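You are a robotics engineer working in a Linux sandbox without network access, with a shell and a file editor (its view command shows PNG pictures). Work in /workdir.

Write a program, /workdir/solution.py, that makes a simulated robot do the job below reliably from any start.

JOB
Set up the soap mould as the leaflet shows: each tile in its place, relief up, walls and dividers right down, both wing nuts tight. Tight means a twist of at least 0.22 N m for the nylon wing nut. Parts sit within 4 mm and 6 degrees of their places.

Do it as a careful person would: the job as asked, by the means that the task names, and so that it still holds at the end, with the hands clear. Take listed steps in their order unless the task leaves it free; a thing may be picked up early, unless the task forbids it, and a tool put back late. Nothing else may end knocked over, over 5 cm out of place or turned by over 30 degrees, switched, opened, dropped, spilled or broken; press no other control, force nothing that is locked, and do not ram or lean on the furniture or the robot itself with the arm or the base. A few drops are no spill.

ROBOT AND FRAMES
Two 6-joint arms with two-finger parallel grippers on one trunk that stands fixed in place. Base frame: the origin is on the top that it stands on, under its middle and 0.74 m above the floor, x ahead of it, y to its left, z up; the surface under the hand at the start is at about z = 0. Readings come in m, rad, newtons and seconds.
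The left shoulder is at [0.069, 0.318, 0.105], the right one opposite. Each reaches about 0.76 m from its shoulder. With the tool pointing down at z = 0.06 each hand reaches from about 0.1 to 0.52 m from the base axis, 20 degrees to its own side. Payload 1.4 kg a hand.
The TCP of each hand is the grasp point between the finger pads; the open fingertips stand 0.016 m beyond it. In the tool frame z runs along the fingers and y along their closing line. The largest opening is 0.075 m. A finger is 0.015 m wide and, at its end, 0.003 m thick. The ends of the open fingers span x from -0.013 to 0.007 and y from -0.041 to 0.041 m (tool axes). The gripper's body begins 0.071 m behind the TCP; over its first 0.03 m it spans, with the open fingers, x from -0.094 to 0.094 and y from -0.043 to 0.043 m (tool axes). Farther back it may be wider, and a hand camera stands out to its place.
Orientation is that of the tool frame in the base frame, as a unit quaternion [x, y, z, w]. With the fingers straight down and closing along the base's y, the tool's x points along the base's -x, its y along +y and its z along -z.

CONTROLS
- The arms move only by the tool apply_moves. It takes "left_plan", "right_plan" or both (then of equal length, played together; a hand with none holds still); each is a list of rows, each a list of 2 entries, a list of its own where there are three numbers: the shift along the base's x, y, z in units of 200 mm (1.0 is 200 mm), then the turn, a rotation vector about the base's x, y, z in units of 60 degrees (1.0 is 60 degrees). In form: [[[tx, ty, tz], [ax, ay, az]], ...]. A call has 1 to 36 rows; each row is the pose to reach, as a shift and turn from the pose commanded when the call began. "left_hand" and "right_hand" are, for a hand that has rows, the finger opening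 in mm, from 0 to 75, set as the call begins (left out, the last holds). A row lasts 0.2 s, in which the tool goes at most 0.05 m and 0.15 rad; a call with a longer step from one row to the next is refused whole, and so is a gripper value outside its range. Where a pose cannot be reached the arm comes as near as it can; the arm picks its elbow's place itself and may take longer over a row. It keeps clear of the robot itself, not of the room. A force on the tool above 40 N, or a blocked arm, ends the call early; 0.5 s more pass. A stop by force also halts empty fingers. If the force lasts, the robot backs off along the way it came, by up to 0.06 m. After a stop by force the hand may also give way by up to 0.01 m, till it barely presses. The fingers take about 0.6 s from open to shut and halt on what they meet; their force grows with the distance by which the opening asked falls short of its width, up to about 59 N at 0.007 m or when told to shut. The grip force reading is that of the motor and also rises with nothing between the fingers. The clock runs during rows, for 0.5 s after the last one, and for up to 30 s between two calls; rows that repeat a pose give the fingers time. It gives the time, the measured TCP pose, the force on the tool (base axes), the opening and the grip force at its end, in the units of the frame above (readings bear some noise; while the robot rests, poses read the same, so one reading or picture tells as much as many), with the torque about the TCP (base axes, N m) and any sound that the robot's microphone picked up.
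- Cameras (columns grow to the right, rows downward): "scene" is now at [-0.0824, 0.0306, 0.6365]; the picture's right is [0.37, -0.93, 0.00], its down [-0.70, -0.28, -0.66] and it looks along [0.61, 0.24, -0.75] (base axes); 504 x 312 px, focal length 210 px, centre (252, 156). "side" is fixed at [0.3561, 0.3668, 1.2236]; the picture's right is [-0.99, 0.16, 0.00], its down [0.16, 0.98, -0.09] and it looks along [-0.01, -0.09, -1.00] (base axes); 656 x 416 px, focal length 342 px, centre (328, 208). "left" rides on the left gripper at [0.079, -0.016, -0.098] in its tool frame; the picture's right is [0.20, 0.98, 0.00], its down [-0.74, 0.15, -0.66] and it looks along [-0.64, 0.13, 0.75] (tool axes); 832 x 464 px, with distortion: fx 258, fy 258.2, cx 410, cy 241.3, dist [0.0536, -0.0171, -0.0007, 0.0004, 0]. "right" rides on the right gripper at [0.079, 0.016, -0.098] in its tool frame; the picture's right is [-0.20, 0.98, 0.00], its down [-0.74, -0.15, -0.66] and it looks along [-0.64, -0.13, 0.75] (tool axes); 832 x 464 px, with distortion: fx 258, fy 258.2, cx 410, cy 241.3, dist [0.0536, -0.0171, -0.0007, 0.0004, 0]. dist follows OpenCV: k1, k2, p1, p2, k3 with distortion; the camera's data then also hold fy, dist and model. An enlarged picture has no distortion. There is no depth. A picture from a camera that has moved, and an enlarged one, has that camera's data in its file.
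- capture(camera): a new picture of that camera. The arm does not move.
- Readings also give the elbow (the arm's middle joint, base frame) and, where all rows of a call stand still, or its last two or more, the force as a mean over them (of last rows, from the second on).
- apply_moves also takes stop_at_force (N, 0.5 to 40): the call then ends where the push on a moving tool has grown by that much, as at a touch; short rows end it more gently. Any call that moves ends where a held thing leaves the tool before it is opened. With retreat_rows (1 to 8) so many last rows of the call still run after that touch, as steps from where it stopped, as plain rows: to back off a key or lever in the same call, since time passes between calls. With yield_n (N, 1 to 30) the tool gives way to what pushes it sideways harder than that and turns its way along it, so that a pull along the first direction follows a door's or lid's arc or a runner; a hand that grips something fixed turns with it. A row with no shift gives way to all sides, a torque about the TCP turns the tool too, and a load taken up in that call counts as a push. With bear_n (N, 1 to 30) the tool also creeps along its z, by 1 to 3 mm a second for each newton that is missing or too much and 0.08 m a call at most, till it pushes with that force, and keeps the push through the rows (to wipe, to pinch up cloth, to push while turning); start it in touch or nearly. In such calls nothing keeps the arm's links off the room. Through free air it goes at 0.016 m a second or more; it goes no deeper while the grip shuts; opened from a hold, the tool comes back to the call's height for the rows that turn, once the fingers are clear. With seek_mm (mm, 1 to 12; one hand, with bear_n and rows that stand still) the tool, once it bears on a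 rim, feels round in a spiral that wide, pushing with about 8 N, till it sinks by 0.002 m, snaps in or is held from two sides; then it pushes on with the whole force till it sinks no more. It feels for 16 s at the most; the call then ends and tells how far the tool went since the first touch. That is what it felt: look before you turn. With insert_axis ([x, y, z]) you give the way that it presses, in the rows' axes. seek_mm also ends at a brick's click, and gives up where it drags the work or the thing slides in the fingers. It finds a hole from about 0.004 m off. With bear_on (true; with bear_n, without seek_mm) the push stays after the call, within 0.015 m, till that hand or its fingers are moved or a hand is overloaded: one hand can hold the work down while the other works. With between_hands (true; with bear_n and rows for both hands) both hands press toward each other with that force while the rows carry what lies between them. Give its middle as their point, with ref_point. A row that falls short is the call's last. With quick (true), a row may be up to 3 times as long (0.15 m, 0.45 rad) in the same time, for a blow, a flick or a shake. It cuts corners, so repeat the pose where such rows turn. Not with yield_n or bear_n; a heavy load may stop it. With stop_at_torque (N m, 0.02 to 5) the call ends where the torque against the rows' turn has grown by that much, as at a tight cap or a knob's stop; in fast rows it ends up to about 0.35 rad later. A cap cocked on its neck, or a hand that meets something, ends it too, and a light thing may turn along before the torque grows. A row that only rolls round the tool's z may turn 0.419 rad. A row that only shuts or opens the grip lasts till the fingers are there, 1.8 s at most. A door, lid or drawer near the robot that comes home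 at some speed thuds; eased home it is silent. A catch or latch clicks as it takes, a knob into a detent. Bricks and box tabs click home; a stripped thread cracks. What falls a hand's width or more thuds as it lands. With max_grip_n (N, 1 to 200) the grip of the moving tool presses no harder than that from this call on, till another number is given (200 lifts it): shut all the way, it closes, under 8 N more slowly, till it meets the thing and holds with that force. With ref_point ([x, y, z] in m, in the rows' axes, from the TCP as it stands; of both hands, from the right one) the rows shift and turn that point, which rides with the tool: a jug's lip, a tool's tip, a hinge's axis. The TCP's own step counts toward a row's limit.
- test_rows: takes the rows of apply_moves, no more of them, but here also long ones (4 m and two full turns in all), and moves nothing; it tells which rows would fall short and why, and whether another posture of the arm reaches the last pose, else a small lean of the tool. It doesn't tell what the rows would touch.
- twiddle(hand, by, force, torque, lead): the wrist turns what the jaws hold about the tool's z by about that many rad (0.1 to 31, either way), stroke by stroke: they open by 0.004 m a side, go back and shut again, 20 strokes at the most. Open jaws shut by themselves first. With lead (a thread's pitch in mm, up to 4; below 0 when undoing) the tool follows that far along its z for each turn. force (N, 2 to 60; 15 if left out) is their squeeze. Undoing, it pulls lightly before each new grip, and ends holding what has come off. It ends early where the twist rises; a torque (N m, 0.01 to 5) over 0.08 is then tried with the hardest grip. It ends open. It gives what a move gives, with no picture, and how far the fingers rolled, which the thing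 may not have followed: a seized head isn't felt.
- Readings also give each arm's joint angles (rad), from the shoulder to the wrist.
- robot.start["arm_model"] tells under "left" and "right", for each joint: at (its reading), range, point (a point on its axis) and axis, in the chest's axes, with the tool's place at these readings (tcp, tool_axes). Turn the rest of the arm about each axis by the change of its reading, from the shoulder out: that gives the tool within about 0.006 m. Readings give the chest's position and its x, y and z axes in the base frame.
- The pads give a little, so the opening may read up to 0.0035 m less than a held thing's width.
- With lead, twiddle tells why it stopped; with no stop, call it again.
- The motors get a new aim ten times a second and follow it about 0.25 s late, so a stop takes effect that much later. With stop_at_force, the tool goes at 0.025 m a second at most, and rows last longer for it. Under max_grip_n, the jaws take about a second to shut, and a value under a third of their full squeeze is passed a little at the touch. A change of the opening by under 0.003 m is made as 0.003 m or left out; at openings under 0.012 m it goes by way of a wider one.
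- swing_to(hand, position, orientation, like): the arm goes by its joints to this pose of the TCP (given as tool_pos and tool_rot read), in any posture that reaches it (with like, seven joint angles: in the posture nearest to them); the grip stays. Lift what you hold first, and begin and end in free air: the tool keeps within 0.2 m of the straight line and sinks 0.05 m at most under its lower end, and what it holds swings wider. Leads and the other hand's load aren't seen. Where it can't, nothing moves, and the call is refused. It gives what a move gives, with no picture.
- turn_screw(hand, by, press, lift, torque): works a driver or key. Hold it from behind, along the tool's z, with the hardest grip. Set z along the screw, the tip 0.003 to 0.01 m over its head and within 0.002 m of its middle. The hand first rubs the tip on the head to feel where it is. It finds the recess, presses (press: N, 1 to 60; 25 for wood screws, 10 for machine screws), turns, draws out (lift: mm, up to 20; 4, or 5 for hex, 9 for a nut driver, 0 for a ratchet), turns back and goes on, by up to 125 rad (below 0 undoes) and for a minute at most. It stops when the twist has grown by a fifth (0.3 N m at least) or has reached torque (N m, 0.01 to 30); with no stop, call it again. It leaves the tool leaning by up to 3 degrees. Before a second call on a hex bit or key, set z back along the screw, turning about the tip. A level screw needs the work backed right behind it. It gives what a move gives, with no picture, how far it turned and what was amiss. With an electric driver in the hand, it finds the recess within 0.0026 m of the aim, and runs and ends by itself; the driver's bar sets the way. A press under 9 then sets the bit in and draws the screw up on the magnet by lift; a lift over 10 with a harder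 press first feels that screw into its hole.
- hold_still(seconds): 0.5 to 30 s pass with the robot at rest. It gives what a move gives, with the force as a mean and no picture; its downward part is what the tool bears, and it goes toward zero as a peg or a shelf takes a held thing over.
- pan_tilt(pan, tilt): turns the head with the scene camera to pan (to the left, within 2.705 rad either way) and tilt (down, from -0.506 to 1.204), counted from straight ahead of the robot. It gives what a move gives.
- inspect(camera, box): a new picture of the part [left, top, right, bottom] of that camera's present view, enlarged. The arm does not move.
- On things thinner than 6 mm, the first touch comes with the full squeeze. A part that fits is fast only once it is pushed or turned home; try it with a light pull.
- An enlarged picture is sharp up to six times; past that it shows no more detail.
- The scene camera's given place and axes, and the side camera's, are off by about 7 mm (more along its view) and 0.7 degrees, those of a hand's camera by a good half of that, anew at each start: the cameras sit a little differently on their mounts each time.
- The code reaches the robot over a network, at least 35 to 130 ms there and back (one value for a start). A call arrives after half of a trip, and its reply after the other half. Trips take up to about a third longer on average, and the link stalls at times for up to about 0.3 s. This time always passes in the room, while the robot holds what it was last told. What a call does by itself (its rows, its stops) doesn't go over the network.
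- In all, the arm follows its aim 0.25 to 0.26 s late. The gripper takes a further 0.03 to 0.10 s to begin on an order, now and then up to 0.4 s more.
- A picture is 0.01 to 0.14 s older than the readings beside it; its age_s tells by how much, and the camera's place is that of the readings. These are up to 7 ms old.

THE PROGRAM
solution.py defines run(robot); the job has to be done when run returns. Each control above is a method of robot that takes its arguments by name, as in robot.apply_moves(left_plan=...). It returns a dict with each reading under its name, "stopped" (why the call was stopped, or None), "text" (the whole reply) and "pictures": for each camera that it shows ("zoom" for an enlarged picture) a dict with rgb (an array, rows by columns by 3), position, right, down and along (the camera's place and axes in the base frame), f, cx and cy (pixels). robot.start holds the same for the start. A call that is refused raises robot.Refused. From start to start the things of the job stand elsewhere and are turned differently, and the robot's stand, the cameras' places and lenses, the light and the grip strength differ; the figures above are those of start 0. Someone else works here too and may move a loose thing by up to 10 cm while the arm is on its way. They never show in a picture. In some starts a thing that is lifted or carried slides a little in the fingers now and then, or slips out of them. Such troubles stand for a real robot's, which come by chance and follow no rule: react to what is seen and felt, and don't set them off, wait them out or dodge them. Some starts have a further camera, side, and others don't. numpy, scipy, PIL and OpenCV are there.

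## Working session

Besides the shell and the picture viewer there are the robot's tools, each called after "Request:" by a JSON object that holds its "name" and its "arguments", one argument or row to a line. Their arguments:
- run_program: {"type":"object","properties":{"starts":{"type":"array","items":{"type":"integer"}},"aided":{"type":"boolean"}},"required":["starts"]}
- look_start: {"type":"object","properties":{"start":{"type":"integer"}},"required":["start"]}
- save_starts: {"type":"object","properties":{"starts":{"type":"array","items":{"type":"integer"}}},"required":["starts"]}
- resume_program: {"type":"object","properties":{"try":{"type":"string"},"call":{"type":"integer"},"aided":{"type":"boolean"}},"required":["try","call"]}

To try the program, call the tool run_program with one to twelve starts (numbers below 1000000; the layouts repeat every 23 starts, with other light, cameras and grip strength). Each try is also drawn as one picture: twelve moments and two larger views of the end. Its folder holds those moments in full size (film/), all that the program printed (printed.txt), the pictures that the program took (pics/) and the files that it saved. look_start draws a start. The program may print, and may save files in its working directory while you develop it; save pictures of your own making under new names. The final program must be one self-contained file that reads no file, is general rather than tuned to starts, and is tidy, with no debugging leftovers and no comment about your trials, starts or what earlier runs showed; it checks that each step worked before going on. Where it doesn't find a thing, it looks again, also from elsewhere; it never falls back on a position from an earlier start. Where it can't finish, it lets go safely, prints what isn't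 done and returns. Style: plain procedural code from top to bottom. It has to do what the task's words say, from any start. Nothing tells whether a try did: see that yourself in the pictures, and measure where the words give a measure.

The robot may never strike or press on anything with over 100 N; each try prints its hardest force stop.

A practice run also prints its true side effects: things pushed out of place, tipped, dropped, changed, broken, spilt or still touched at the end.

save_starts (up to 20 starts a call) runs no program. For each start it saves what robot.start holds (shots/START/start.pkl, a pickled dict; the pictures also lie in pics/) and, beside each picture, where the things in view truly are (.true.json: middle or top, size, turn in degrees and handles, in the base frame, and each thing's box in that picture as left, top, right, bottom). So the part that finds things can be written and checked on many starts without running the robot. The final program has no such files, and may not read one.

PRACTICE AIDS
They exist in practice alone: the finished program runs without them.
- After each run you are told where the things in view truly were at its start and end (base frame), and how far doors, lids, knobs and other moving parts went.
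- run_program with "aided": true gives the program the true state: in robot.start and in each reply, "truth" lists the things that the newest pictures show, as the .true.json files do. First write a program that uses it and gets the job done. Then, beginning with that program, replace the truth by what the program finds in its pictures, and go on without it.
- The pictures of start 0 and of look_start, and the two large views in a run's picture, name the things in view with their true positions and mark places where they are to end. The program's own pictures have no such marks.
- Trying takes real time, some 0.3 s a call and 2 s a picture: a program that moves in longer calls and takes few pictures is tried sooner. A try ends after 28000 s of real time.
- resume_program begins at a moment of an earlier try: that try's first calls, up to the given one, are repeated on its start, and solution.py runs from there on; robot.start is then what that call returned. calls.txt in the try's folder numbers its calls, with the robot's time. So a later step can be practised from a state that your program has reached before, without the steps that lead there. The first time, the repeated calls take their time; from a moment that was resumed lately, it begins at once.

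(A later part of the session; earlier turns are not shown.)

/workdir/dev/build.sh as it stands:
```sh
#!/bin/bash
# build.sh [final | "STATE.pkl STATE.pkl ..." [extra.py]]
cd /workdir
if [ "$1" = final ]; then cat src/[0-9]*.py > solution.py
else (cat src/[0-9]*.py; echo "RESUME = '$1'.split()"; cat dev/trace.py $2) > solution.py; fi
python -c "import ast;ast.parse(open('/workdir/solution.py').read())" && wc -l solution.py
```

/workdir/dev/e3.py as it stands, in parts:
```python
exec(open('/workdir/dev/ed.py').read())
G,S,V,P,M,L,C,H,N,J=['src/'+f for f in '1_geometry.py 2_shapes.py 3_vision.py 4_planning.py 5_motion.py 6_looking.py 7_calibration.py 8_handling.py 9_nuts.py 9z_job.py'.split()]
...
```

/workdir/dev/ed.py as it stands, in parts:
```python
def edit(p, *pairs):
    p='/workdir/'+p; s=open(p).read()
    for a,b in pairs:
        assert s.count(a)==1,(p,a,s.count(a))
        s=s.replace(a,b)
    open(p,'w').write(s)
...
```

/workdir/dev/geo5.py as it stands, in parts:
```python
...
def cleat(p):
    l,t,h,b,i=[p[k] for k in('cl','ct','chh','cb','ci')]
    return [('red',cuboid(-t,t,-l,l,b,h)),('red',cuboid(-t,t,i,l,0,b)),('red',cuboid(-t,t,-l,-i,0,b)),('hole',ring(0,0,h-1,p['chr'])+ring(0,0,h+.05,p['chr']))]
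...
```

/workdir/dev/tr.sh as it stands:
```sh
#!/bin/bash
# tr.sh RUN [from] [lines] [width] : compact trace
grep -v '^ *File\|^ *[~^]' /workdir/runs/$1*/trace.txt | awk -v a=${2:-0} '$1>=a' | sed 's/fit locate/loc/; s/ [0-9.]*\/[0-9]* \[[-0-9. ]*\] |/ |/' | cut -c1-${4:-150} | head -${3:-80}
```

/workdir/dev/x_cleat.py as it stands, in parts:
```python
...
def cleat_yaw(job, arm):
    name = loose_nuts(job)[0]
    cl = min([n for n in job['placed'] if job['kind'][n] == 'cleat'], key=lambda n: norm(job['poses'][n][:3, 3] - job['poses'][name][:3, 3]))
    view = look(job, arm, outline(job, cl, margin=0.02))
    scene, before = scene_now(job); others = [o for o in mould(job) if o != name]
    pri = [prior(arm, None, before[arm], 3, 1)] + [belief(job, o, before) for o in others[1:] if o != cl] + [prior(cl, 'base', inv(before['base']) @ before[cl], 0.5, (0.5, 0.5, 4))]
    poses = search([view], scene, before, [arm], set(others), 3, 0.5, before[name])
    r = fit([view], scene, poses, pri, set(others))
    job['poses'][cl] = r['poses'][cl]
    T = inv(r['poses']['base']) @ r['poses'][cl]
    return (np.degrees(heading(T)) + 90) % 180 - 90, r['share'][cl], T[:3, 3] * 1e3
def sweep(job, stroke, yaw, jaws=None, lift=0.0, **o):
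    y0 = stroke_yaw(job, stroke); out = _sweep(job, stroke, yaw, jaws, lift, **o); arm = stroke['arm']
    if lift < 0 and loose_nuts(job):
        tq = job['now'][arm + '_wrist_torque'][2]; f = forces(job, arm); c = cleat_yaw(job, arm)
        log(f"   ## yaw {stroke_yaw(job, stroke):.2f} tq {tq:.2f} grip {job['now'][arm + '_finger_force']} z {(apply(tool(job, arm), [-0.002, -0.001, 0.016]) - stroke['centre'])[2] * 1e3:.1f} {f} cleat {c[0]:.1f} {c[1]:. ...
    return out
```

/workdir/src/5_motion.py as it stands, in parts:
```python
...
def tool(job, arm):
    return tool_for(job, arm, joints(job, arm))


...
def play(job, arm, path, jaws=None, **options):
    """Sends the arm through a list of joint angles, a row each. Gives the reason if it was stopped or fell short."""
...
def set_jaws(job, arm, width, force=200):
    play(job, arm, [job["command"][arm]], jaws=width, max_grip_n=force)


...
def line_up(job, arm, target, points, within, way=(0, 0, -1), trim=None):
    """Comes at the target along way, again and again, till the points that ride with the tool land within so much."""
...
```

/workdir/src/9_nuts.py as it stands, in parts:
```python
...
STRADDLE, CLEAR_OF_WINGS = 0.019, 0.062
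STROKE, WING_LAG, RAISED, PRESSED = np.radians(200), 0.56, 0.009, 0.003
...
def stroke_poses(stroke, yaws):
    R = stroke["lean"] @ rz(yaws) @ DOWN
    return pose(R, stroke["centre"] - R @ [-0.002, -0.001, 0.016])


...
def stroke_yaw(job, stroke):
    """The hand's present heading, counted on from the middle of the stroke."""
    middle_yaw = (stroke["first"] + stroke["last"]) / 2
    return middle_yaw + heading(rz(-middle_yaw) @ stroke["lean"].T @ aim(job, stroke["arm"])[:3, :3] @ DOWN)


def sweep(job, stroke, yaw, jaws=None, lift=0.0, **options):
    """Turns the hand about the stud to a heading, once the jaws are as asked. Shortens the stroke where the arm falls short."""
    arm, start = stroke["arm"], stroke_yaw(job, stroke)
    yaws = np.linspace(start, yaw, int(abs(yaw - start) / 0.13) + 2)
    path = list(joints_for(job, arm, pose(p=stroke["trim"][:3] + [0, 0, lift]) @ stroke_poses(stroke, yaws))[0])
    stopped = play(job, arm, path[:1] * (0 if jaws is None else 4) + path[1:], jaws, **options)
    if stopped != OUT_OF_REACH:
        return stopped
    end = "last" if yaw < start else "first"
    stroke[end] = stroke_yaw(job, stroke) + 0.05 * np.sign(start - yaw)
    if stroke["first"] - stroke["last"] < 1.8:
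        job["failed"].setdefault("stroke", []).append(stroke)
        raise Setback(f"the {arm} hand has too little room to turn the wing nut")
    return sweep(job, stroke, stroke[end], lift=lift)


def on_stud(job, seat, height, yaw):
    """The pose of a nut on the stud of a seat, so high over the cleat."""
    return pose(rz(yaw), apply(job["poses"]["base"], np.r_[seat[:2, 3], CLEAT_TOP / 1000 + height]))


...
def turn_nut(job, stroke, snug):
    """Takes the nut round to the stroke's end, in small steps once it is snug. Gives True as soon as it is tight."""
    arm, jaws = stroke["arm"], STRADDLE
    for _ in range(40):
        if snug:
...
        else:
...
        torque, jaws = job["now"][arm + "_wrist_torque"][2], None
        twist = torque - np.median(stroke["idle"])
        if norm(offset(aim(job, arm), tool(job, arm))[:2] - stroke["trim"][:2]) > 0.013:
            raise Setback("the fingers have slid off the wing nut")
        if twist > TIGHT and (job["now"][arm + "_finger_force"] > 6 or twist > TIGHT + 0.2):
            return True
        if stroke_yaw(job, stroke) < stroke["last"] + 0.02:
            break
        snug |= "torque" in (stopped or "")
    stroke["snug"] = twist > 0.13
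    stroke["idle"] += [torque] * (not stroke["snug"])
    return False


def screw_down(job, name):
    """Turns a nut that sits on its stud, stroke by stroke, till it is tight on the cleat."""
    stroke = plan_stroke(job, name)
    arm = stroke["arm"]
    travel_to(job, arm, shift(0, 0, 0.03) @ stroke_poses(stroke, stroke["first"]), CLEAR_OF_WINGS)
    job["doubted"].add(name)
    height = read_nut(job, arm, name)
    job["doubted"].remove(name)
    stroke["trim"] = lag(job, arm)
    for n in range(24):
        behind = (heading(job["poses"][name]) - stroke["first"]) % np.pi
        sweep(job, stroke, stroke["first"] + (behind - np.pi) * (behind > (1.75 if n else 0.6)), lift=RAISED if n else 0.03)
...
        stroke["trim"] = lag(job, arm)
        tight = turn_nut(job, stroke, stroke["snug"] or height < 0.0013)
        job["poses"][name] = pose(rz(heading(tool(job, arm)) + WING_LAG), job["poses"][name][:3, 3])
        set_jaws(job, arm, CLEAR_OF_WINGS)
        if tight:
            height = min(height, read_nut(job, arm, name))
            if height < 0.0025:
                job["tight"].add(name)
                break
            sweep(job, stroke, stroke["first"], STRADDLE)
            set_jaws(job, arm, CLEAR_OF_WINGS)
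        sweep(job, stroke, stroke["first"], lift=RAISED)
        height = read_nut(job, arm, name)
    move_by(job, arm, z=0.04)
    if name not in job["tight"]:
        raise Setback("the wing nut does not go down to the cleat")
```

View /workdir/dev/a.png

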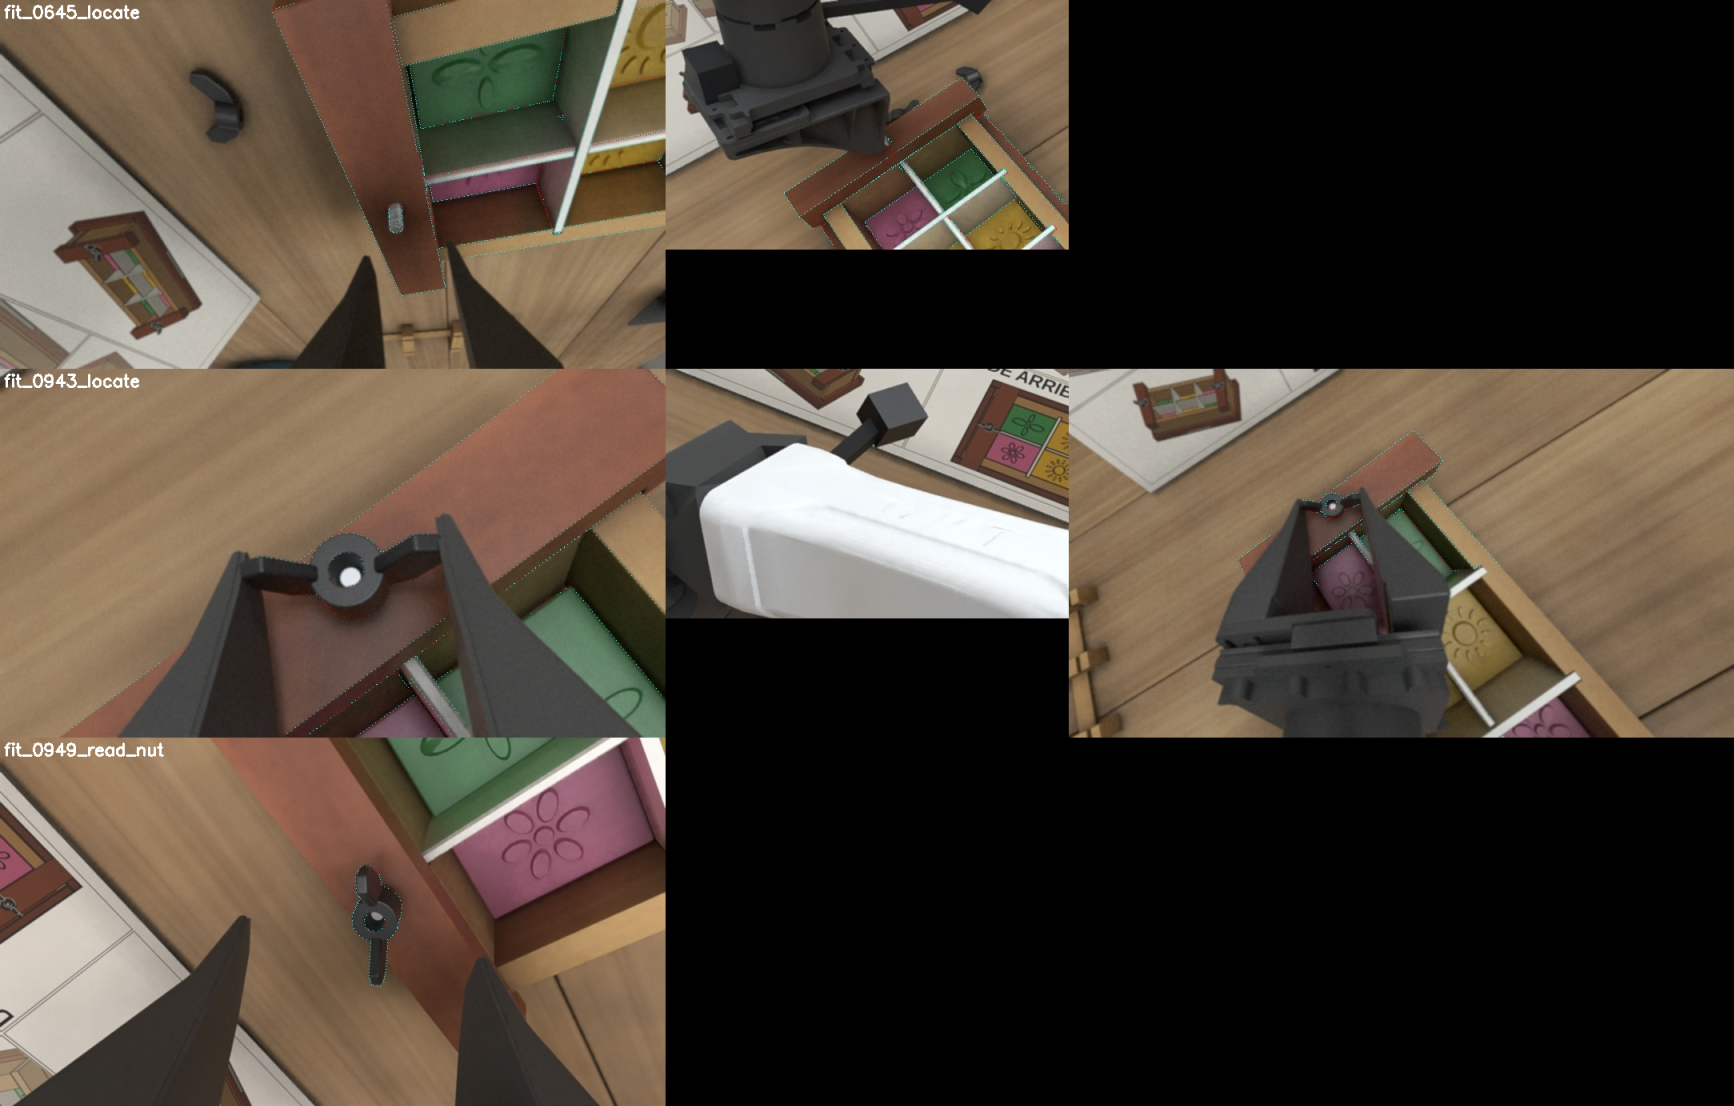

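```bash
cd /workdir; for r in 045_start96 044_start81 044_start72 045_start101 044_start88 044_start69 044_start70 044_start76 045_start54 045_start94; do echo -n "$r: "; grep -h plan_stroke runs/$r/trace.txt | tr '\n' '|'; echo; done; bash dev/tr.sh 044_start81 789 14 170;  bash dev/tr.sh 046_start96 946 9 170
```

```text
045_start96: 685 plan_stroke left [0. 0. 0.] 15|946 plan_stroke left [-8.1 -8.1 0. ] 45|
044_start81: 614 plan_stroke left [0. 0. 0.] 10|789 plan_stroke left [-8. 0. 0.] 40|
044_start72: 671 plan_stroke left [0. 0. 0.] 65|858 plan_stroke left [0. 0. 0.] 40|
045_start101: 1095 plan_stroke left [0. 0. 0.] 60|1268 plan_stroke right [0. 0. 0.] 150|
044_start88: 660 plan_stroke left [0. 0. 0.] 55|786 plan_stroke left [0. 0. 0.] 105|
044_start69: 756 plan_stroke left [0. 0. 0.] 55|1495 plan_stroke left [0. 0. 0.] 110|
044_start70: 532 plan_stroke right [2.8 -2.8 0. ] 125|648 plan_stroke left [0. 0. 0.] 20|
044_start76: 597 plan_stroke left [2.8 2.8 0. ] 10|729 plan_stroke right [4. 0. 0.] 135|
045_start54: 602 plan_stroke right [0. -8. 0.] 125|929 plan_stroke left [0. 0. 0.] 15|
045_start94: 631 plan_stroke left [0. 0. 0.] 15|908 plan_stroke right [0. 0. 0.] 125|
789 ==== next_move t=1215 real=1128 placed=17 405MB
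789 plan_stroke left [-8. 0. 0.] 40
791 fit read_nut x3 nut 1 0.69/119 [-0.1 0.3 1.3 2.9 0. -1. ]
791 read_nut 7.7 yaw 1 rel -38
794 line_up [0.3 0. 0.2 0.2 0. -0.2] F[2 0 3] lag[-1 1 -2]
795 turn_nut False 0.07 idle 0.08 left 0.00 grip 1.7 18.9 off [1.2 -0.4 -1.7] F[2 -2 3] lag[-2 1 -3]
796 set_jaws left 62.0 -> 61.5 0.0 at [359.8 -18.2 106.8] F[2 -2 4] lag[-7 12 -7]
798 fit read_nut x18 nut 1 0.20/135 [-0.1 0.1 0.7 -0.2 -1.2 3.2]
798 read_nut 6.8 yaw 46 rel 7
801 line_up [-0.3 -0.1 -1.2 0.2 0.1 -0.2] F[1 -1 0] lag[1 1 6]
802 turn_nut False 0.08 idle 0.08 left 0.00 grip 2.8 19.5 off [-1.8 -2.2 3.1] F[1 -2 3] lag[3 3 0]
803 set_jaws left 62.0 -> 61.7 0.0 at [352. -8. 104.8] F[-1 0 0] lag[3 2 2]
805 fit read_nut x3 nut 1 0.61/126 [-0.2 0. 1.3 0.8 -0.8 -0.4]
805 read_nut 6.0 yaw 48 rel 9
946 resumed runs/045_start96/state_0946.pkl 0.46855577202832316
946 ==== next_move t=1518 real=1107 placed=17 108MB
946 plan_stroke left [-8.1 -8.1 0. ] 45
949 fit read_nut x6 nut 2 0.81/123 [0.3 -0.4 0.4 -0.7 -0.6 0.3]
949 read_nut 7.2 yaw 63 rel 19
953 line_up [-0.9 -1. -0.7 -0.1 0.2 -0.1] F[2 -2 1] lag[0 1 4]
955 ## yaw -2.71 tq 0.05 grip 1.8 z 6.3 F[2 0 2] lag[-5 -2 -5] cleat -5.5 0.90 [123.3 -0.6 57.5]
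955 turn_nut False 0.05 idle 0.07 left 0.00 of 3.49 grip 1.8 19.2 off [4.9 2.1 6.3] F[2 0 2] lag[-5 -2 -5]
956 set_jaws left 62.0 -> 61.7 0.1 at [416.7 -6.7 109.1] F[1 0 0] lag[-4 -1 -3]
```

```bash
cd /workdir; python - <<'E'
exec(open('/workdir/dev/ed.py').read())
edit('src/9_nuts.py',
 ('stopped = play(job, arm, path[:1] * (0 if jaws is None else 4) + path[1:], jaws, **options)','stopped = play(job, arm, [job["command"][arm]] * (0 if jaws is None else 4) + path, jaws, **options)'),
 ('''def on_stud(''','''def open_up(job, stroke):
    """Takes the fingers off the wings, and opens them wide only where a leaning hand's lower tip misses the cleat."""
    sweep(job, stroke, stroke_yaw(job, stroke), STRADDLE + 0.012, RAISED)
    set_jaws(job, stroke["arm"], CLEAR_OF_WINGS)


def on_stud('''),
 ('''        line_up(job, arm, stroke_poses(stroke, stroke_yaw(job, stroke)), stroke["centre"][None], 0.0015, trim=stroke["trim"] if n else None)
''','''        start = stroke_poses(stroke, stroke_yaw(job, stroke))
        start[2, 3] += abs(start[2, 1]) * CLEAR_OF_WINGS / 2
        line_up(job, arm, start, stroke["centre"][None], 0.0015, trim=stroke["trim"] if n else None)
'''),
 ('''[name][:3, 3])
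        set_jaws(job, arm, CLEAR_OF_WINGS)
        if tight:''','''[name][:3, 3])
        open_up(job, stroke)
        if tight:'''),
 ('''STRADDLE)
            set_jaws(job, arm, CLEAR_OF_WINGS)
''','''STRADDLE)
            open_up(job, stroke)
'''))
E
bash dev/build.sh "runs/045_start96/state_0946.pkl runs/045_start52/state_0908.pkl runs/045_start101/state_0386.pkl" dev/x_cleat.py
```

```text
2686 solution.py
```

Request:
{"name": "resume_program", "arguments": {
  "try": "045_start96",
  "call": 946
}}

```text
start 96: the program ran to its end; ended at 1884 s after 209 calls; force stops 0; side effects: none; picture: runs/047_start96/film.png
truly, at the start (base frame, m): mould base middle [0.276, 0.0, 0.047], turned 4.0 degrees; flower tile middle [0.31, -0.186, 0.007], turned 13.0 degrees; sun tile middle [0.404, -0.158, 0.007], turned -19.0 degrees; leaf tile middle [0.294, -0.449, 0.007], turned -75.0 degrees; leaf tile middle [0.519, -0.187, 0.007], turned -6.0 degrees; sun tile middle [0.357, -0.28, 0.007], turned -144.0 degrees; flower tile middle [0.546, -0.349, 0.007], turned -21.0 degrees; long divider middle [0.392, 0.316, 0.03], turned -5.0 degrees; side wall middle [0.322, 0.212, 0.025], turned -11.0 degrees; end block middle [0.177, -0.184, 0.025], turned -130.0 degrees; short divider middle [0.326, 0.37, 0.03], turned -5.0 degrees; clamp cleat middle [0.248, 0.469, 0.012], turned 56.0 degrees; side wall middle [0.38, 0.27, 0.025], turned 0.0 degrees; end block middle [0.558, -0.462, 0.025], turned -87.0 degrees; short divider middle [0.466, 0.357, 0.03], turned -5.0 degrees; clamp cleat middle [0.459, 0.498, 0.012], turned 98.0 degrees
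truly, at the end (base frame, m): mould base middle [0.276, 0.0, 0.047], turned 4.0 degrees; flower tile middle [0.205, -0.031, 0.025], turned 4.0 degrees; sun tile middle [0.274, 0.026, 0.025], turned 4.0 degrees; leaf tile middle [0.201, 0.021, 0.025], turned 4.0 degrees; leaf tile middle [0.35, -0.021, 0.025], turned 4.0 degrees; sun tile middle [0.278, -0.026, 0.025], turned -176.0 degrees; flower tile middle [0.347, 0.032, 0.025], turned 4.0 degrees; long divider middle [0.276, -0.001, 0.043], turned 4.0 degrees; side wall middle [0.272, 0.058, 0.043], turned 4.0 degrees; end block middle [0.153, -0.009, 0.043], turned -176.0 degrees; short divider middle [0.312, 0.002, 0.043], turned -86.0 degrees; clamp cleat middle [0.398, 0.008, 0.07], turned 5.0 degrees; side wall middle [0.28, -0.058, 0.043], turned -176.0 degrees; end block middle [0.399, 0.009, 0.043], turned 5.0 degrees; short divider middle [0.239, -0.004, 0.043], turned -85.0 degrees; clamp cleat middle [0.154, -0.009, 0.07], turned 4.0 degrees
The mould is set up.
```

```bash
cd /workdir; grep "##\|turn_nut True\|^[0-9]* read_nut\|!!!!" runs/047_start96/trace.txt | cut -c1-150 | head -60
```

```text
949 read_nut 6.8 yaw 63 rel 19
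954 ## yaw -2.71 tq 0.06 grip 1.7 z 3.9 F[1 -2 3] lag[-3 1 -4] cleat 0.7 0.81 [122.2 -0.4 57.6]
958 read_nut 6.2 yaw 49 rel 5
963 ## yaw -2.71 tq 0.06 grip 1.9 z 5.1 F[1 -1 2] lag[-3 1 -3] cleat 0.7 0.80 [122.3 -0.3 57.4]
967 read_nut 5.7 yaw 53 rel 8
971 ## yaw -2.21 tq 0.03 grip 2.9 z 3.2 F[0 0 2] lag[0 0 0] cleat 0.9 0.75 [122.2 -1.2 57.7]
973 ## yaw -2.71 tq 0.06 grip 1.7 z 5.3 F[2 -2 3] lag[-3 2 -3] cleat 0.7 0.81 [122. -0.6 57.5]
977 read_nut 5.3 yaw 53 rel 8
981 ## yaw -2.71 tq 0.05 grip 1.8 z 7.4 F[1 -1 4] lag[-2 2 -5] cleat 0.7 0.80 [122.3 -0.3 57.5]
985 read_nut 4.7 yaw 56 rel 11
989 ## yaw -2.40 tq 0.02 grip 1.7 z 3.5 F[-1 0 1] lag[0 0 0] cleat 0.7 0.71 [122.1 -0.4 57.8]
991 ## yaw -2.71 tq 0.08 grip 2.2 z 4.5 F[0 1 2] lag[-2 1 -3] cleat 0.7 0.81 [122. -0.5 57.4]
995 read_nut 4.3 yaw 53 rel 9
999 ## yaw -2.71 tq 0.09 grip 2.5 z 6.4 F[2 -3 4] lag[1 3 -4] cleat 0.7 0.80 [122.2 -0.4 57.4]
1003 read_nut 3.7 yaw 56 rel 12
1008 ## yaw -2.71 tq 0.07 grip 1.9 z 5.4 F[2 -2 2] lag[-2 3 -5] cleat 0.6 0.81 [122.3 -0.3 57.5]
1012 read_nut 3.3 yaw 51 rel 6
1017 ## yaw -2.71 tq 0.05 grip 2.4 z 4.4 F[-1 0 2] lag[-1 3 -4] cleat 0.7 0.83 [122.2 -0.4 57.4]
1021 read_nut 2.7 yaw 54 rel 10
1025 ## yaw -2.24 tq 0.03 grip 2.7 z 3.1 F[1 0 1] lag[0 0 0] cleat 0.9 0.85 [122.3 -0.1 57.6]
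1027 ## yaw -2.71 tq 0.05 grip 2.5 z 4.5 F[3 -2 3] lag[-1 1 -2] cleat 0.7 0.77 [122. -0.4 57.2]
1031 read_nut 2.2 yaw 55 rel 11
1035 ## yaw -2.71 tq 0.06 grip 2.5 z 6.1 F[0 0 3] lag[0 2 -5] cleat 0.7 0.82 [122.2 -0.3 57.4]
1039 read_nut 1.7 yaw 59 rel 15
1043 ## yaw -2.71 tq 0.04 grip 2.4 z 6.6 F[0 0 2] lag[0 3 -5] cleat 0.7 0.80 [122.2 -0.4 57.5]
1047 read_nut 1.2 yaw 61 rel 17
1051 ## yaw 0.79 tq -0.02 grip 0.0 z 3.8 F[-1 0 0] lag[2 1 -1] cleat 0.8 0.90 [123.1 -0.3 57.9]
1053 ## yaw 0.66 tq 0.04 grip 0.0 z 5.0 F[-2 2 -2] lag[1 0 -2] cleat 0.9 0.92 [123.2 -0.6 57.9]
1055 ## yaw 0.53 tq 0.01 grip 0.1 z 5.2 F[-3 1 -1] lag[0 0 -3] cleat 0.8 0.93 [123.3 -0.8 57.8]
1057 ## yaw 0.40 tq 0.02 grip 0.2 z 5.5 F[-3 2 -2] lag[-1 -1 -3] cleat 0.7 0.91 [123.2 -0.9 57.8]
1059 ## yaw 0.27 tq 0.01 grip 0.2 z 5.2 F[-4 3 -2] lag[-2 -1 -3] cleat 0.5 0.93 [123.2 -0.9 57.9]
1061 ## yaw 0.14 tq 0.09 grip 0.6 z 6.0 F[0 0 0] lag[-3 -2 -3] cleat 0.4 0.93 [123. -1. 58.5]
1063 ## yaw 0.01 tq 0.05 grip 0.5 z 6.0 F[2 -1 1] lag[-4 -2 -3] cleat 0.2 0.93 [122.8 -1. 58.7]
1065 ## yaw -0.12 tq -0.04 grip 0.1 z 6.5 F[1 1 1] lag[-4 -4 -4] cleat 0.2 0.92 [122.7 -0.9 58.9]
1067 ## yaw -0.25 tq 0.00 grip 0.0 z 7.5 F[1 1 0] lag[-3 -4 -5] cleat 0.1 0.93 [122.7 -0.8 59. ]
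1069 ## yaw -0.38 tq 0.05 grip 0.6 z 6.0 F[-2 3 0] lag[-2 -5 -3] cleat 0.2 0.93 [122.7 -0.6 58.9]
1071 ## yaw -0.51 tq 0.03 grip 0.3 z 5.8 F[-3 4 -2] lag[-1 -5 -3] cleat 0.2 0.94 [123. -0.9 58.1]
1073 ## yaw -0.64 tq 0.05 grip 0.1 z 5.9 F[-2 3 -2] lag[-2 -5 -3] cleat 0.3 0.94 [123.1 -0.9 57.8]
1075 ## yaw -0.77 tq 0.01 grip 0.0 z 6.1 F[-2 3 -1] lag[-3 -5 -3] cleat 0.3 0.93 [123.1 -0.6 57.5]
1077 ## yaw -0.90 tq 0.05 grip 0.1 z 6.3 F[1 -1 2] lag[-3 -5 -4] cleat 0.3 0.93 [123.1 -0.6 57.5]
1079 ## yaw -1.03 tq 0.02 grip 1.9 z 6.6 F[2 0 4] lag[-3 -5 -4] cleat 0.2 0.89 [123.1 -0.5 57.5]
1081 ## yaw -1.16 tq 0.04 grip 0.2 z 6.6 F[2 0 2] lag[-4 -4 -4] cleat 0.7 0.88 [122.9 -0.8 57.8]
1083 ## yaw -1.29 tq 0.00 grip 0.3 z 6.8 F[2 -1 4] lag[-4 -3 -4] cleat 0.7 0.86 [122.6 -0.8 57.5]
1085 ## yaw -1.42 tq 0.05 grip 0.1 z 7.5 F[1 -1 3] lag[-4 -1 -5] cleat 1.0 0.89 [122.4 -0.8 57.4]
1087 ## yaw -1.55 tq 0.02 grip 0.0 z 7.7 F[2 -2 4] lag[-4 -1 -5] cleat 0.4 0.75 [122.6 -0.9 57.6]
1089 ## yaw -1.68 tq -0.04 grip 0.0 z 7.7 F[-1 0 0] lag[-4 0 -5] cleat 0.5 0.87 [122.5 -0.9 57.6]
1091 ## yaw -1.81 tq -0.01 grip 0.1 z 7.8 F[0 0 1] lag[-4 0 -5] cleat 0.7 0.90 [122.3 -0.6 57.4]
1093 ## yaw -1.94 tq 0.04 grip 0.0 z 8.3 F[2 -4 4] lag[-3 1 -6] cleat 0.7 0.89 [122.3 -0.7 57.3]
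1095 ## yaw -2.07 tq 0.04 grip 0.1 z 8.2 F[0 0 0] lag[-3 2 -6] cleat 0.7 0.65 [122.2 -1.2 57.6]
1097 ## yaw -2.20 tq 0.03 grip 0.1 z 8.5 F[1 -1 3] lag[-3 3 -6] cleat 0.7 0.71 [121.8 -1.3 57.7]
1099 ## yaw -2.33 tq 0.04 grip 0.1 z 8.8 F[1 -1 2] lag[-3 3 -6] cleat 0.7 0.73 [122.3 -0.4 57. ]
1101 ## yaw -2.46 tq 0.03 grip 0.0 z 8.6 F[1 -1 1] lag[-3 3 -6] cleat 0.8 0.71 [121.7 -0.4 57.4]
1103 ## yaw -2.59 tq 0.06 grip 0.1 z 8.8 F[2 -2 4] lag[-2 3 -6] cleat 0.8 0.76 [120.9 -0.8 57.6]
1105 ## yaw -2.71 tq 0.05 grip 0.0 z 8.7 F[0 -1 2] lag[-1 4 -6] cleat 0.7 0.77 [122. -0.5 57.3]
1109 read_nut 1.5 yaw 43 rel -1
1114 ## yaw -2.71 tq 0.10 grip 3.8 z 6.7 F[1 -2 4] lag[-2 4 -6] cleat 0.7 0.82 [122.2 -0.3 57.4]
1118 read_nut 0.6 yaw 61 rel 17
1127 ## yaw 0.79 tq 0.01 grip 0.0 z -2.6 F[1 -1 3] lag[-1 0 -6] cleat 0.6 0.91 [123. -0.4 57.6]
1129 ## yaw 0.66 tq 0.03 grip 0.1 z -2.8 F[-3 2 -1] lag[-1 1 -5] cleat 0.8 0.92 [123.1 -0.6 57.7]
1131 ## yaw 0.53 tq 0.03 grip 0.4 z -2.4 F[-1 0 0] lag[-2 1 -6] cleat 0.7 0.92 [123.1 -0.7 57.5]
```

```bash
cd /workdir; python - <<'E'
exec(open('/workdir/dev/ed.py').read())
edit('src/9_nuts.py',
 ('''    arm, jaws = stroke["arm"], STRADDLE
''','''    arm, jaws, press = stroke["arm"], STRADDLE, PRESSED
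'''),
 ('''        if snug:
            stopped = sweep(job, stroke, max(stroke_yaw(job, stroke) - 0.13 * (jaws is None), stroke["last"]), jaws, -PRESSED)
        else:
            stopped = sweep(job, stroke, stroke["last"], jaws, -PRESSED, stop_at_torque=0.2)
''','''        if snug:
            yaw = stroke_yaw(job, stroke)
            press = np.clip(press + (tool(job, arm) - stroke_poses(stroke, yaw))[2, 3] / 2, 0, 0.012)
            stopped = sweep(job, stroke, max(yaw - 0.13 * (jaws is None), stroke["last"]), jaws, -press)
        else:
            stopped = sweep(job, stroke, stroke["last"], jaws, -press, stop_at_torque=0.2)
'''))
E
bash dev/build.sh "runs/045_start96/state_0946.pkl runs/045_start52/state_0908.pkl runs/045_start101/state_0386.pkl" dev/x_cleat.py
```

```text
2688 solution.py
```

Request:
{"name": "resume_program", "arguments": {
  "try": "045_start96",
  "call": 946
}}

```text
start 96: the program ran to its end; ended at 1853 s after 193 calls; force stops 0; side effects: none; picture: runs/048_start96/film.png
truly, at the start (base frame, m): mould base middle [0.276, 0.0, 0.047], turned 4.0 degrees; flower tile middle [0.31, -0.186, 0.007], turned 13.0 degrees; sun tile middle [0.404, -0.158, 0.007], turned -19.0 degrees; leaf tile middle [0.294, -0.449, 0.007], turned -75.0 degrees; leaf tile middle [0.519, -0.187, 0.007], turned -6.0 degrees; sun tile middle [0.357, -0.28, 0.007], turned -144.0 degrees; flower tile middle [0.546, -0.349, 0.007], turned -21.0 degrees; long divider middle [0.392, 0.316, 0.03], turned -5.0 degrees; side wall middle [0.322, 0.212, 0.025], turned -11.0 degrees; end block middle [0.177, -0.184, 0.025], turned -130.0 degrees; short divider middle [0.326, 0.37, 0.03], turned -5.0 degrees; clamp cleat middle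 [0.248, 0.469, 0.012], turned 56.0 degrees; side wall middle [0.38, 0.27, 0.025], turned 0.0 degrees; end block middle [0.558, -0.462, 0.025], turned -87.0 degrees; short divider middle [0.466, 0.357, 0.03], turned -5.0 degrees; clamp cleat middle [0.459, 0.498, 0.012], turned 98.0 degrees
truly, at the end (base frame, m): mould base middle [0.276, 0.0, 0.047], turned 4.0 degrees; flower tile middle [0.205, -0.031, 0.025], turned 4.0 degrees; sun tile middle [0.274, 0.026, 0.025], turned 4.0 degrees; leaf tile middle [0.201, 0.021, 0.025], turned 4.0 degrees; leaf tile middle [0.35, -0.021, 0.025], turned 4.0 degrees; sun tile middle [0.278, -0.026, 0.025], turned -176.0 degrees; flower tile middle [0.347, 0.032, 0.025], turned 4.0 degrees; long divider middle [0.276, 0.0, 0.043], turned 4.0 degrees; side wall middle [0.272, 0.059, 0.043], turned 4.0 degrees; end block middle [0.153, -0.009, 0.043], turned -176.0 degrees; short divider middle [0.312, 0.002, 0.043], turned -86.0 degrees; clamp cleat middle [0.398, 0.008, 0.07], turned 5.0 degrees; side wall middle [0.28, -0.058, 0.043], turned -176.0 degrees; end block middle [0.399, 0.009, 0.043], turned 5.0 degrees; short divider middle [0.239, -0.003, 0.043], turned -85.0 degrees; clamp cleat middle [0.154, -0.009, 0.07], turned 4.0 degrees
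The mould is set up.
```

```bash
cd /workdir; grep "##\|turn_nut True\|^[0-9]* read_nut\|!!!!" runs/048_start96/trace.txt | cut -c1-110 | tail -32; bash dev/build.sh "runs/045_start96/state_0946.pkl runs/045_start52/state_0908.pkl runs/045_start101/state_0386.pkl"
```

```text
1071 ## yaw -0.64 tq 0.07 grip 3.3 z 0.6 F[0 1 1] lag[-4 2 -6] cleat 0.2 0.93 [123.3 -1. 57.6]
1073 ## yaw -0.77 tq 0.11 grip 1.4 z 0.8 F[2 -2 2] lag[-4 2 -7] cleat 0.2 0.92 [123.2 -1. 57.5]
1075 ## yaw -0.90 tq 0.06 grip 1.7 z 0.3 F[2 -1 1] lag[-3 3 -6] cleat 0.6 0.92 [123. -0.4 56.9]
1077 ## yaw -1.03 tq 0.06 grip 2.3 z -0.0 F[1 0 4] lag[-3 3 -6] cleat 0.5 0.93 [123. -0.5 57.2]
1079 ## yaw -1.16 tq 0.03 grip 1.8 z -0.7 F[2 -1 2] lag[-2 4 -5] cleat 0.2 0.91 [123. -0.6 57.4]
1081 ## yaw -1.29 tq 0.11 grip 1.6 z -2.8 F[3 -2 4] lag[-2 3 -3] cleat 0.7 0.88 [122.9 -0.7 57.4]
1083 ## yaw -1.42 tq 0.06 grip 2.3 z -2.9 F[-1 -1 0] lag[-2 3 -1] cleat 0.9 0.88 [122.6 -0.9 57.4]
1085 ## yaw -1.55 tq 0.05 grip 3.4 z -2.2 F[3 -4 4] lag[-1 3 -1] cleat 0.5 0.76 [122.6 -0.9 57.7]
1087 ## yaw -1.68 tq 0.06 grip 3.0 z -2.2 F[2 -2 3] lag[-1 3 0] cleat -0.4 0.87 [122.8 -0.9 57.9]
1089 ## yaw -1.81 tq 0.07 grip 2.8 z -1.9 F[2 -2 2] lag[-1 3 1] cleat 0.7 0.86 [122.5 -0.5 57.7]
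1091 ## yaw -1.94 tq 0.04 grip 3.5 z -1.5 F[1 -2 2] lag[-1 3 2] cleat 0.7 0.87 [122.3 -0.6 57.5]
1093 ## yaw -2.07 tq 0.06 grip 3.1 z -1.1 F[3 -3 2] lag[-1 3 2] cleat 0.6 0.61 [122.4 -0.6 57.3]
1095 ## yaw -2.20 tq 0.04 grip 2.5 z -0.8 F[2 -2 1] lag[-2 2 2] cleat 0.9 0.68 [122.1 -1.1 57.6]
1097 ## yaw -2.33 tq 0.09 grip 3.1 z -0.4 F[2 -2 2] lag[-2 2 2] cleat 0.7 0.75 [122.4 -0.5 57.2]
1099 ## yaw -2.46 tq 0.10 grip 3.7 z -0.2 F[1 0 2] lag[-2 2 2] cleat 0.8 0.79 [121.6 -0.5 57.6]
1101 ## yaw -2.59 tq 0.14 grip 3.8 z 0.7 F[3 -3 2] lag[-3 2 2] cleat 0.8 0.76 [120.8 -0.8 57.9]
1103 ## yaw -2.71 tq 0.14 grip 3.8 z 1.1 F[1 -3 2] lag[-2 2 1] cleat 0.7 0.76 [122. -0.6 57.4]
1107 read_nut 0.8 yaw 56 rel 12
1111 ## yaw 0.80 tq -0.01 grip 0.0 z 3.9 F[2 -1 6] lag[1 0 -7] cleat 0.7 0.92 [123. -0.3 57.7]
1113 ## yaw 0.67 tq 0.02 grip 0.1 z 3.5 F[-3 2 0] lag[2 0 -8] cleat 0.8 0.92 [123.1 -0.6 57.7]
1115 ## yaw 0.54 tq 0.02 grip 0.3 z 3.5 F[-2 2 1] lag[1 0 -10] cleat 0.7 0.91 [123.1 -0.8 57.7]
1117 ## yaw 0.41 tq 0.04 grip 0.1 z -2.3 F[-2 2 0] lag[-1 1 -6] cleat 0.6 0.92 [123.1 -0.8 57.6]
1119 ## yaw 0.28 tq 0.09 grip 2.8 z -1.9 F[0 2 0] lag[-2 0 -5] cleat 0.6 0.94 [123.1 -0.8 57.5]
1121 ## yaw 0.15 tq 0.10 grip 5.2 z -1.9 F[-2 2 0] lag[-2 0 -4] cleat 0.4 0.93 [123.1 -0.8 57.7]
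1123 ## yaw 0.02 tq 0.23 grip 7.4 z -1.6 F[0 1 1] lag[-3 0 -3] cleat 0.7 0.93 [122.9 -0.6 58. ]
1125 ## yaw -0.11 tq 0.24 grip 9.5 z -1.3 F[0 2 1] lag[-4 0 -3] cleat 0.2 0.93 [122.7 -0.6 58.2]
1127 ## yaw -0.24 tq 0.28 grip 13.4 z -1.2 F[-2 3 -1] lag[-4 0 -2] cleat 0.3 0.92 [122.6 -0.4 58.3]
1129 ## yaw -0.37 tq 0.29 grip 16.2 z -1.1 F[-4 2 -2] lag[-5 1 -1] cleat 0.2 0.92 [122.6 -0.3 58.3]
1131 ## yaw -0.50 tq 0.35 grip 18.2 z -0.7 F[-1 0 0] lag[-5 2 -1] cleat 0.3 0.93 [122.7 -0.2 58.1]
1133 ## yaw -0.63 tq 0.47 grip 22.3 z -0.3 F[2 -2 -1] lag[-6 2 -1] cleat 0.2 0.94 [123.1 -0.6 57.5]
1133 turn_nut True 0.47 idle 0.06 left 2.07 of 3.49 grip 22.3 22.7 off [6.5 -1.8 -0.3] F[2 -2 -1] lag[-6 2 -1]
1136 read_nut -0.1 yaw 21 rel 56
2669 solution.py
```

Request:
{"name": "resume_program", "arguments": {
  "try": "045_start101",
  "call": 386
}}

```text
start 101: the program ran to its end; ended at 2055 s after 854 calls; force stops 0; side effects: none; picture: runs/049_start101/film.png
truly, at the start (base frame, m): mould base middle [0.267, 0.027, 0.047], turned 55.0 degrees; flower tile middle [0.415, -0.18, 0.007], turned 0.0 degrees; sun tile middle [0.501, -0.266, 0.007], turned 3.0 degrees; leaf tile middle [0.279, -0.217, 0.007], turned 39.0 degrees; leaf tile middle [0.521, -0.185, 0.007], turned -7.0 degrees; sun tile middle [0.383, -0.262, 0.007], turned 38.0 degrees; flower tile middle [0.496, -0.356, 0.007], turned -37.0 degrees; long divider middle [0.353, 0.323, 0.03], turned 7.0 degrees; side wall middle [0.335, 0.231, 0.025], turned 1.0 degrees; end block middle [0.231, -0.383, 0.025], turned 45.0 degrees; short divider middle [0.278, 0.362, 0.03], turned 7.0 degrees; clamp cleat middle [0.232, 0.495, 0.012], turned -139.0 degrees; side wall middle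 [0.38, 0.27, 0.025], turned 0.0 degrees; end block middle [0.438, -0.539, 0.025], turned 154.0 degrees; short divider middle [0.417, 0.38, 0.03], turned 7.0 degrees; clamp cleat middle [0.469, 0.478, 0.012], turned -125.0 degrees
truly, at the end (base frame, m): mould base middle [0.265, 0.028, 0.047], turned 55.0 degrees; flower tile middle [0.245, -0.046, 0.025], turned 55.0 degrees; sun tile middle [0.244, 0.044, 0.025], turned 55.0 degrees; leaf tile middle [0.202, -0.016, 0.025], turned 55.0 degrees; leaf tile middle [0.329, 0.073, 0.025], turned 56.0 degrees; sun tile middle [0.287, 0.013, 0.025], turned 55.0 degrees; flower tile middle [0.285, 0.103, 0.025], turned 55.0 degrees; long divider middle [0.266, 0.027, 0.043], turned 55.0 degrees; side wall middle [0.313, -0.006, 0.043], turned -125.0 degrees; end block middle [0.196, -0.073, 0.043], turned -125.0 degrees; short divider middle [0.287, 0.057, 0.043], turned -35.0 degrees; clamp cleat middle [0.336, 0.13, 0.07], turned 55.0 degrees; side wall middle [0.217, 0.062, 0.043], turned 55.0 degrees; end block middle [0.336, 0.128, 0.043], turned 55.0 degrees; short divider middle [0.245, -0.003, 0.043], turned -35.0 degrees; clamp cleat middle [0.195, -0.071, 0.07], turned -125.0 degrees
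Setback: a wall stands too far in for the end block
Setback: a wall stands too far in for the end block
Setback: the fingers shut to 0.0 mm on the cleat
Setback: the fingers shut to 13.1 mm on the cleat
The mould is set up.
```

Request:
{"name": "resume_program", "arguments": {
  "try": "045_start52",
  "call": 908
}}

```text
start 52: the program ran to its end; ended at 1701 s after 179 calls; force stops 0; side effects: none; picture: runs/050_start52/film.png
truly, at the start (base frame, m): mould base middle [0.253, -0.042, 0.047], turned -11.0 degrees; flower tile middle [0.274, -0.223, 0.007], turned -180.0 degrees; sun tile middle [0.554, -0.277, 0.007], turned 138.0 degrees; leaf tile middle [0.381, -0.351, 0.007], turned 76.0 degrees; leaf tile middle [0.476, -0.175, 0.007], turned 84.0 degrees; sun tile middle [0.386, -0.255, 0.007], turned 21.0 degrees; flower tile middle [0.534, -0.396, 0.007], turned 98.0 degrees; long divider middle [0.342, 0.311, 0.03], turned 0.0 degrees; side wall middle [0.393, 0.159, 0.025], turned -17.0 degrees; end block middle [0.337, -0.472, 0.025], turned 166.0 degrees; short divider middle [0.272, 0.359, 0.03], turned 0.0 degrees; clamp cleat middle [0.372, 0.502, 0.012], turned -37.0 degrees; side wall middle [0.342, 0.252, 0.025], turned 4.0 degrees; end block middle [0.23, -0.33, 0.025], turned 66.0 degrees; short divider middle [0.412, 0.359, 0.03], turned 0.0 degrees; clamp cleat middle [0.517, 0.422, 0.012], turned -7.0 degrees
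truly, at the end (base frame, m): mould base middle [0.181, -0.085, 0.047], turned -28.0 degrees; flower tile middle [0.104, -0.074, 0.025], turned 152.0 degrees; sun tile middle [0.168, -0.109, 0.025], turned 152.0 degrees; leaf tile middle [0.129, -0.028, 0.025], turned -28.0 degrees; leaf tile middle [0.233, -0.143, 0.025], turned -28.0 degrees; sun tile middle [0.193, -0.062, 0.025], turned -28.0 degrees; flower tile middle [0.257, -0.096, 0.025], turned 152.0 degrees; long divider middle [0.18, -0.085, 0.043], turned -28.0 degrees; side wall middle [0.153, -0.138, 0.043], turned 152.0 degrees; end block middle [0.289, -0.143, 0.043], turned -27.0 degrees; short divider middle [0.212, -0.103, 0.043], turned -118.0 degrees; clamp cleat middle [0.073, -0.029, 0.07], turned 153.0 degrees; side wall middle [0.207, -0.034, 0.043], turned -28.0 degrees; end block middle [0.072, -0.028, 0.043], turned 152.0 degrees; short divider middle [0.148, -0.069, 0.043], turned -118.0 degrees; clamp cleat middle [0.288, -0.143, 0.07], turned 153.0 degrees
The mould is set up.
```

```bash
cd /workdir; bash dev/tr.sh 049_start101 386 400 150 | grep -v "line_up\|set_jaws\|out_of_place" | head -90
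```

```text
386 resumed runs/045_start101/state_0386.pkl 0.5855156433186297
386 ==== next_move t=621 real=290 placed=9 108MB
386 plan_move block 2 left g1000 seat cost 1.2 [341 124 17]
389 fit sight x1 left | block 2 0.97/211 [0.1 -0.2 0. 0. 0. 0.1]
397 loc x1 left | base 0.43/332 [0.2 2.7 0. 0. 0.1 0.5] | block 2 0.91/259 [0. 0.3 -0.2 -0.4 -0.1 0. ]
397 misfit block [6. 93.6] [-3.1 -3.8 93.6 0. -0.1 -1.2]
400 lower [0. -0.4 -0.1 0. 0.1 0.2] z 127.5 F[2 0 -1] lag[0 2 3]
400 wall_faces [-50.6 50.4]
400 misfit block [0.6 70. ] [-0.4 0.3 69.9 0.1 0. 0.2]
401 lower [-0.5 0.4 5.5 -0.1 -0.1 0.2] z 107.2 F[2 -3 4] lag[1 1 -3]
403 loc x1 left | block 2 0.81/259 [-0.1 0.1 0. -0.1 0. 0.1]
403 wall_faces [-50.7 50.6]
403 misfit block [0.4 49.7] [0.1 0. 49.5 -0.3 -0.1 0.3]
407 lower [-0.5 1. 5.9 -0.4 -0.8 0.3] z 107.3 F[0 -1 5] lag[1 0 -8]
409 loc x1 left | block 2 0.93/262 [0.1 0. 0. 0. 0.1 0. ]
409 wall_faces [-50.7 50.5]
409 misfit block [1.5 50.9] [0.9 0.3 50.1 -0.8 -0.2 0.3]
414 lower [0.6 0.7 5.6 -0.2 -0.2 0.1] z 107.2 F[2 -2 7] lag[-1 0 -8]
416 loc x1 left | block 2 0.93/254 [0. 0. 0. 0. 0. 0.]
416 wall_faces [-51.1 50.6]
416 misfit block [1.2 49.9] [1. 0.3 49.6 -0.3 -0.1 0.1]
416 wall_faces [-51.1 50.6]
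416 !!!! a wall stands too far in for the end block
416 ==== take_stock t=665 real=325 placed=8 152MB
428 fit find_group x1 head | base 0.77/892 [-2.8 -0.2 0. -0.1 0. 0. ] | block 1 0.78/157 [0.3 -0.1 0.1 0.2 0.2 0.3]
428 find_group base 0.8212552296235641
428 survey 2 views 
428 ==== next_move t=674 real=337 placed=8 257MB
428 plan_move block 2 left g1000 rough cost 2.1 [350 479 0]
431 lower [-0.8 0.3 1.8 0. 0.1 0.1] z 39.6 F[2 0 3] lag[0 1 -5]
434 ==== take_stock t=690 real=348 placed=8 257MB
447 fit find_group x1 head | block 1 0.78/157 [0.3 -0.1 0.1 0.2 0.2 0.3]
447 find_group base 0.8173672542907668
460 survey 4 views block 2:0.72[339 474 15]
460 best_guess block 2 head 5 0.91 [347 478 3] up[0. 1. 100.] yaw -143 1s
460 fit guess_head x22 
465 best_guess block 2 left 3 0.96 [350 481 0] up[0. -1. 100.] yaw -142 1s
465 fit guess_left x5 
465 misfit block [388.7 33.4] [296.3 193.3 33. 26.2 177.7 0.6]
465 ==== next_move t=743 real=380 placed=8 389MB
465 plan_move wall 1 left g3 seat cost 1.0 [219 60 18]
467 fit sight x1 left | wall 1 0.98/187 [3.1 3. 2.6 1.2 -2.9 0.3]
467 ==== next_move t=751 real=383 placed=8 389MB
467 plan_move wall 1 left g3 seat cost 1.0 [219 60 18]
469 fit sight x1 left | wall 1 0.82/207 [-3.1 -3.4 -1.5 -2.2 3. -0.3]
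469 ==== next_move t=752 real=385 placed=8 389MB
469 plan_move wall 1 left g3 seat cost 1.0 [219 60 18]
471 fit sight x1 left | wall 1 0.98/185 [3.5 4.1 2.3 2. -3. 0.5]
471 ==== next_move t=754 real=386 placed=8 389MB
471 plan_move wall 1 left g3 seat cost 1.0 [219 60 18]
473 fit sight x1 left | wall 1 0.83/192 [2.8 4.3 3.3 1.7 -2.7 0.5]
473 ==== next_move t=756 real=388 placed=8 389MB
473 plan_move wall 1 left g3 seat cost 1.0 [219 60 18]
475 fit sight x3 left | wall 1 0.69/187 [2.8 5.3 4.3 2.4 -2.8 0.6]
475 ==== next_move t=757 real=389 placed=8 389MB
475 plan_move wall 1 left g3 seat cost 1.1 [219 60 18]
477 fit sight x1 left | wall 1 0.73/186 [1.9 3.3 3.8 1.4 -2.1 0.4]
477 ==== next_move t=759 real=391 placed=8 389MB
477 plan_move wall 1 left g10 seat cost 1.1 [219 60 18]
479 fit sight x3 left | wall 1 0.71/190 [2.2 4.8 3.8 -0.1 -0.8 0. ]
483 misfit wall [25.5 47.2] [21.2 -1.5 18.5 -4.5 -11.7 2. ]
484 misfit wall [26.7 65. ] [23. 1.7 34.7 -3.5 -12.4 1.7]
488 loc x3 left | wall 1 0.82/356 [-13.1 0. 21.9 0.1 -3.2 0.4]
488 misfit wall [11.6 13.2] [-10.5 4.1 10.4 0.2 1.1 -0.3]
495 lower [0.3 -0.2 1. -0.3 -0.3 0. ] z 77.5 F[0 1 4] lag[1 1 -4]
498 loc x1 left | wall 1 0.93/239 [-0.4 -0.4 0.1 0.4 -0.3 0. ]
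498 misfit wall [1.4 0.9] [-0.7 -0.9 -0.5 -0.1 0.6 0.2]
502 lower [-0.2 -0.7 1.3 -0.6 -0.6 -0.1] z 78.2 F[3 -1 6] lag[-4 6 -4]
505 loc x1 left | wall 1 0.96/239 [0.1 -0.2 0. 0.3 0.1 0. ]
505 push_outward None
511 loc x1 left | wall 1 0.97/285 [-0.1 0.5 -0.4 0.3 0.2 0. ]
511 misfit wall [0.6 0. ] [-0.1 0.5 -0.4 0.3 0.2 0. ]
511 ==== next_move t=790 real=420 placed=9 389MB
511 plan_move block 2 left g513 seat cost 2.2 [339 126 18]
514 fit sight x1 left | block 2 0.97/212 [-0.2 -0.2 0. 0.1 0. 0. ]
522 loc x1 left | block 2 0.90/227 [-0.1 0.2 -0.1 -0.2 -0.1 0.1]
522 misfit block [4.1 89.6] [2.9 -1.8 89. 0.6 -0.3 0.5]
525 lower [-0.5 0.1 -0.9 -0.1 -0.1 0. ] z 121.7 F[0 0 0] lag[-2 -1 3]
525 wall_faces [-50.5 52.2]
525 misfit block [1.2 69.3] [-0.3 -1. 69.2 -0.2 0. 0. ]
527 lower [0.5 -0.4 4.3 -0.3 -0.5 0. ] z 100.8 F[1 0 5] lag[-2 -1 -5]
529 loc x2 left | block 2 0.69/214 [0.7 -0.4 0.3 0.4 0.6 0.2]
529 wall_faces [-50.6 52.3]
529 misfit block [1.5 49.2] [-0.1 -1.3 48.6 -0.7 -0.1 -0.3]
535 lower [0.6 -0.7 5.2 -0.3 -0.4 -0.2] z 101.0 F[2 0 6] lag[-4 1 -8]
537 loc x1 left | block 2 0.75/204 [0.4 -0.2 0.1 0.2 0.3 0. ]
537 wall_faces [-50.6 52.3]
537 misfit block [1.3 48.7] [-0.7 -0.9 48.4 -0.2 0.2 -0.2]
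541 lower [0.9 -0.3 5. 0. -0.2 0.1] z 100.4 F[2 -1 6] lag[-4 2 -7]
543 loc x1 left | block 2 0.72/215 [-0.7 0.2 -0.2 -0.1 -0.9 0. ]
```

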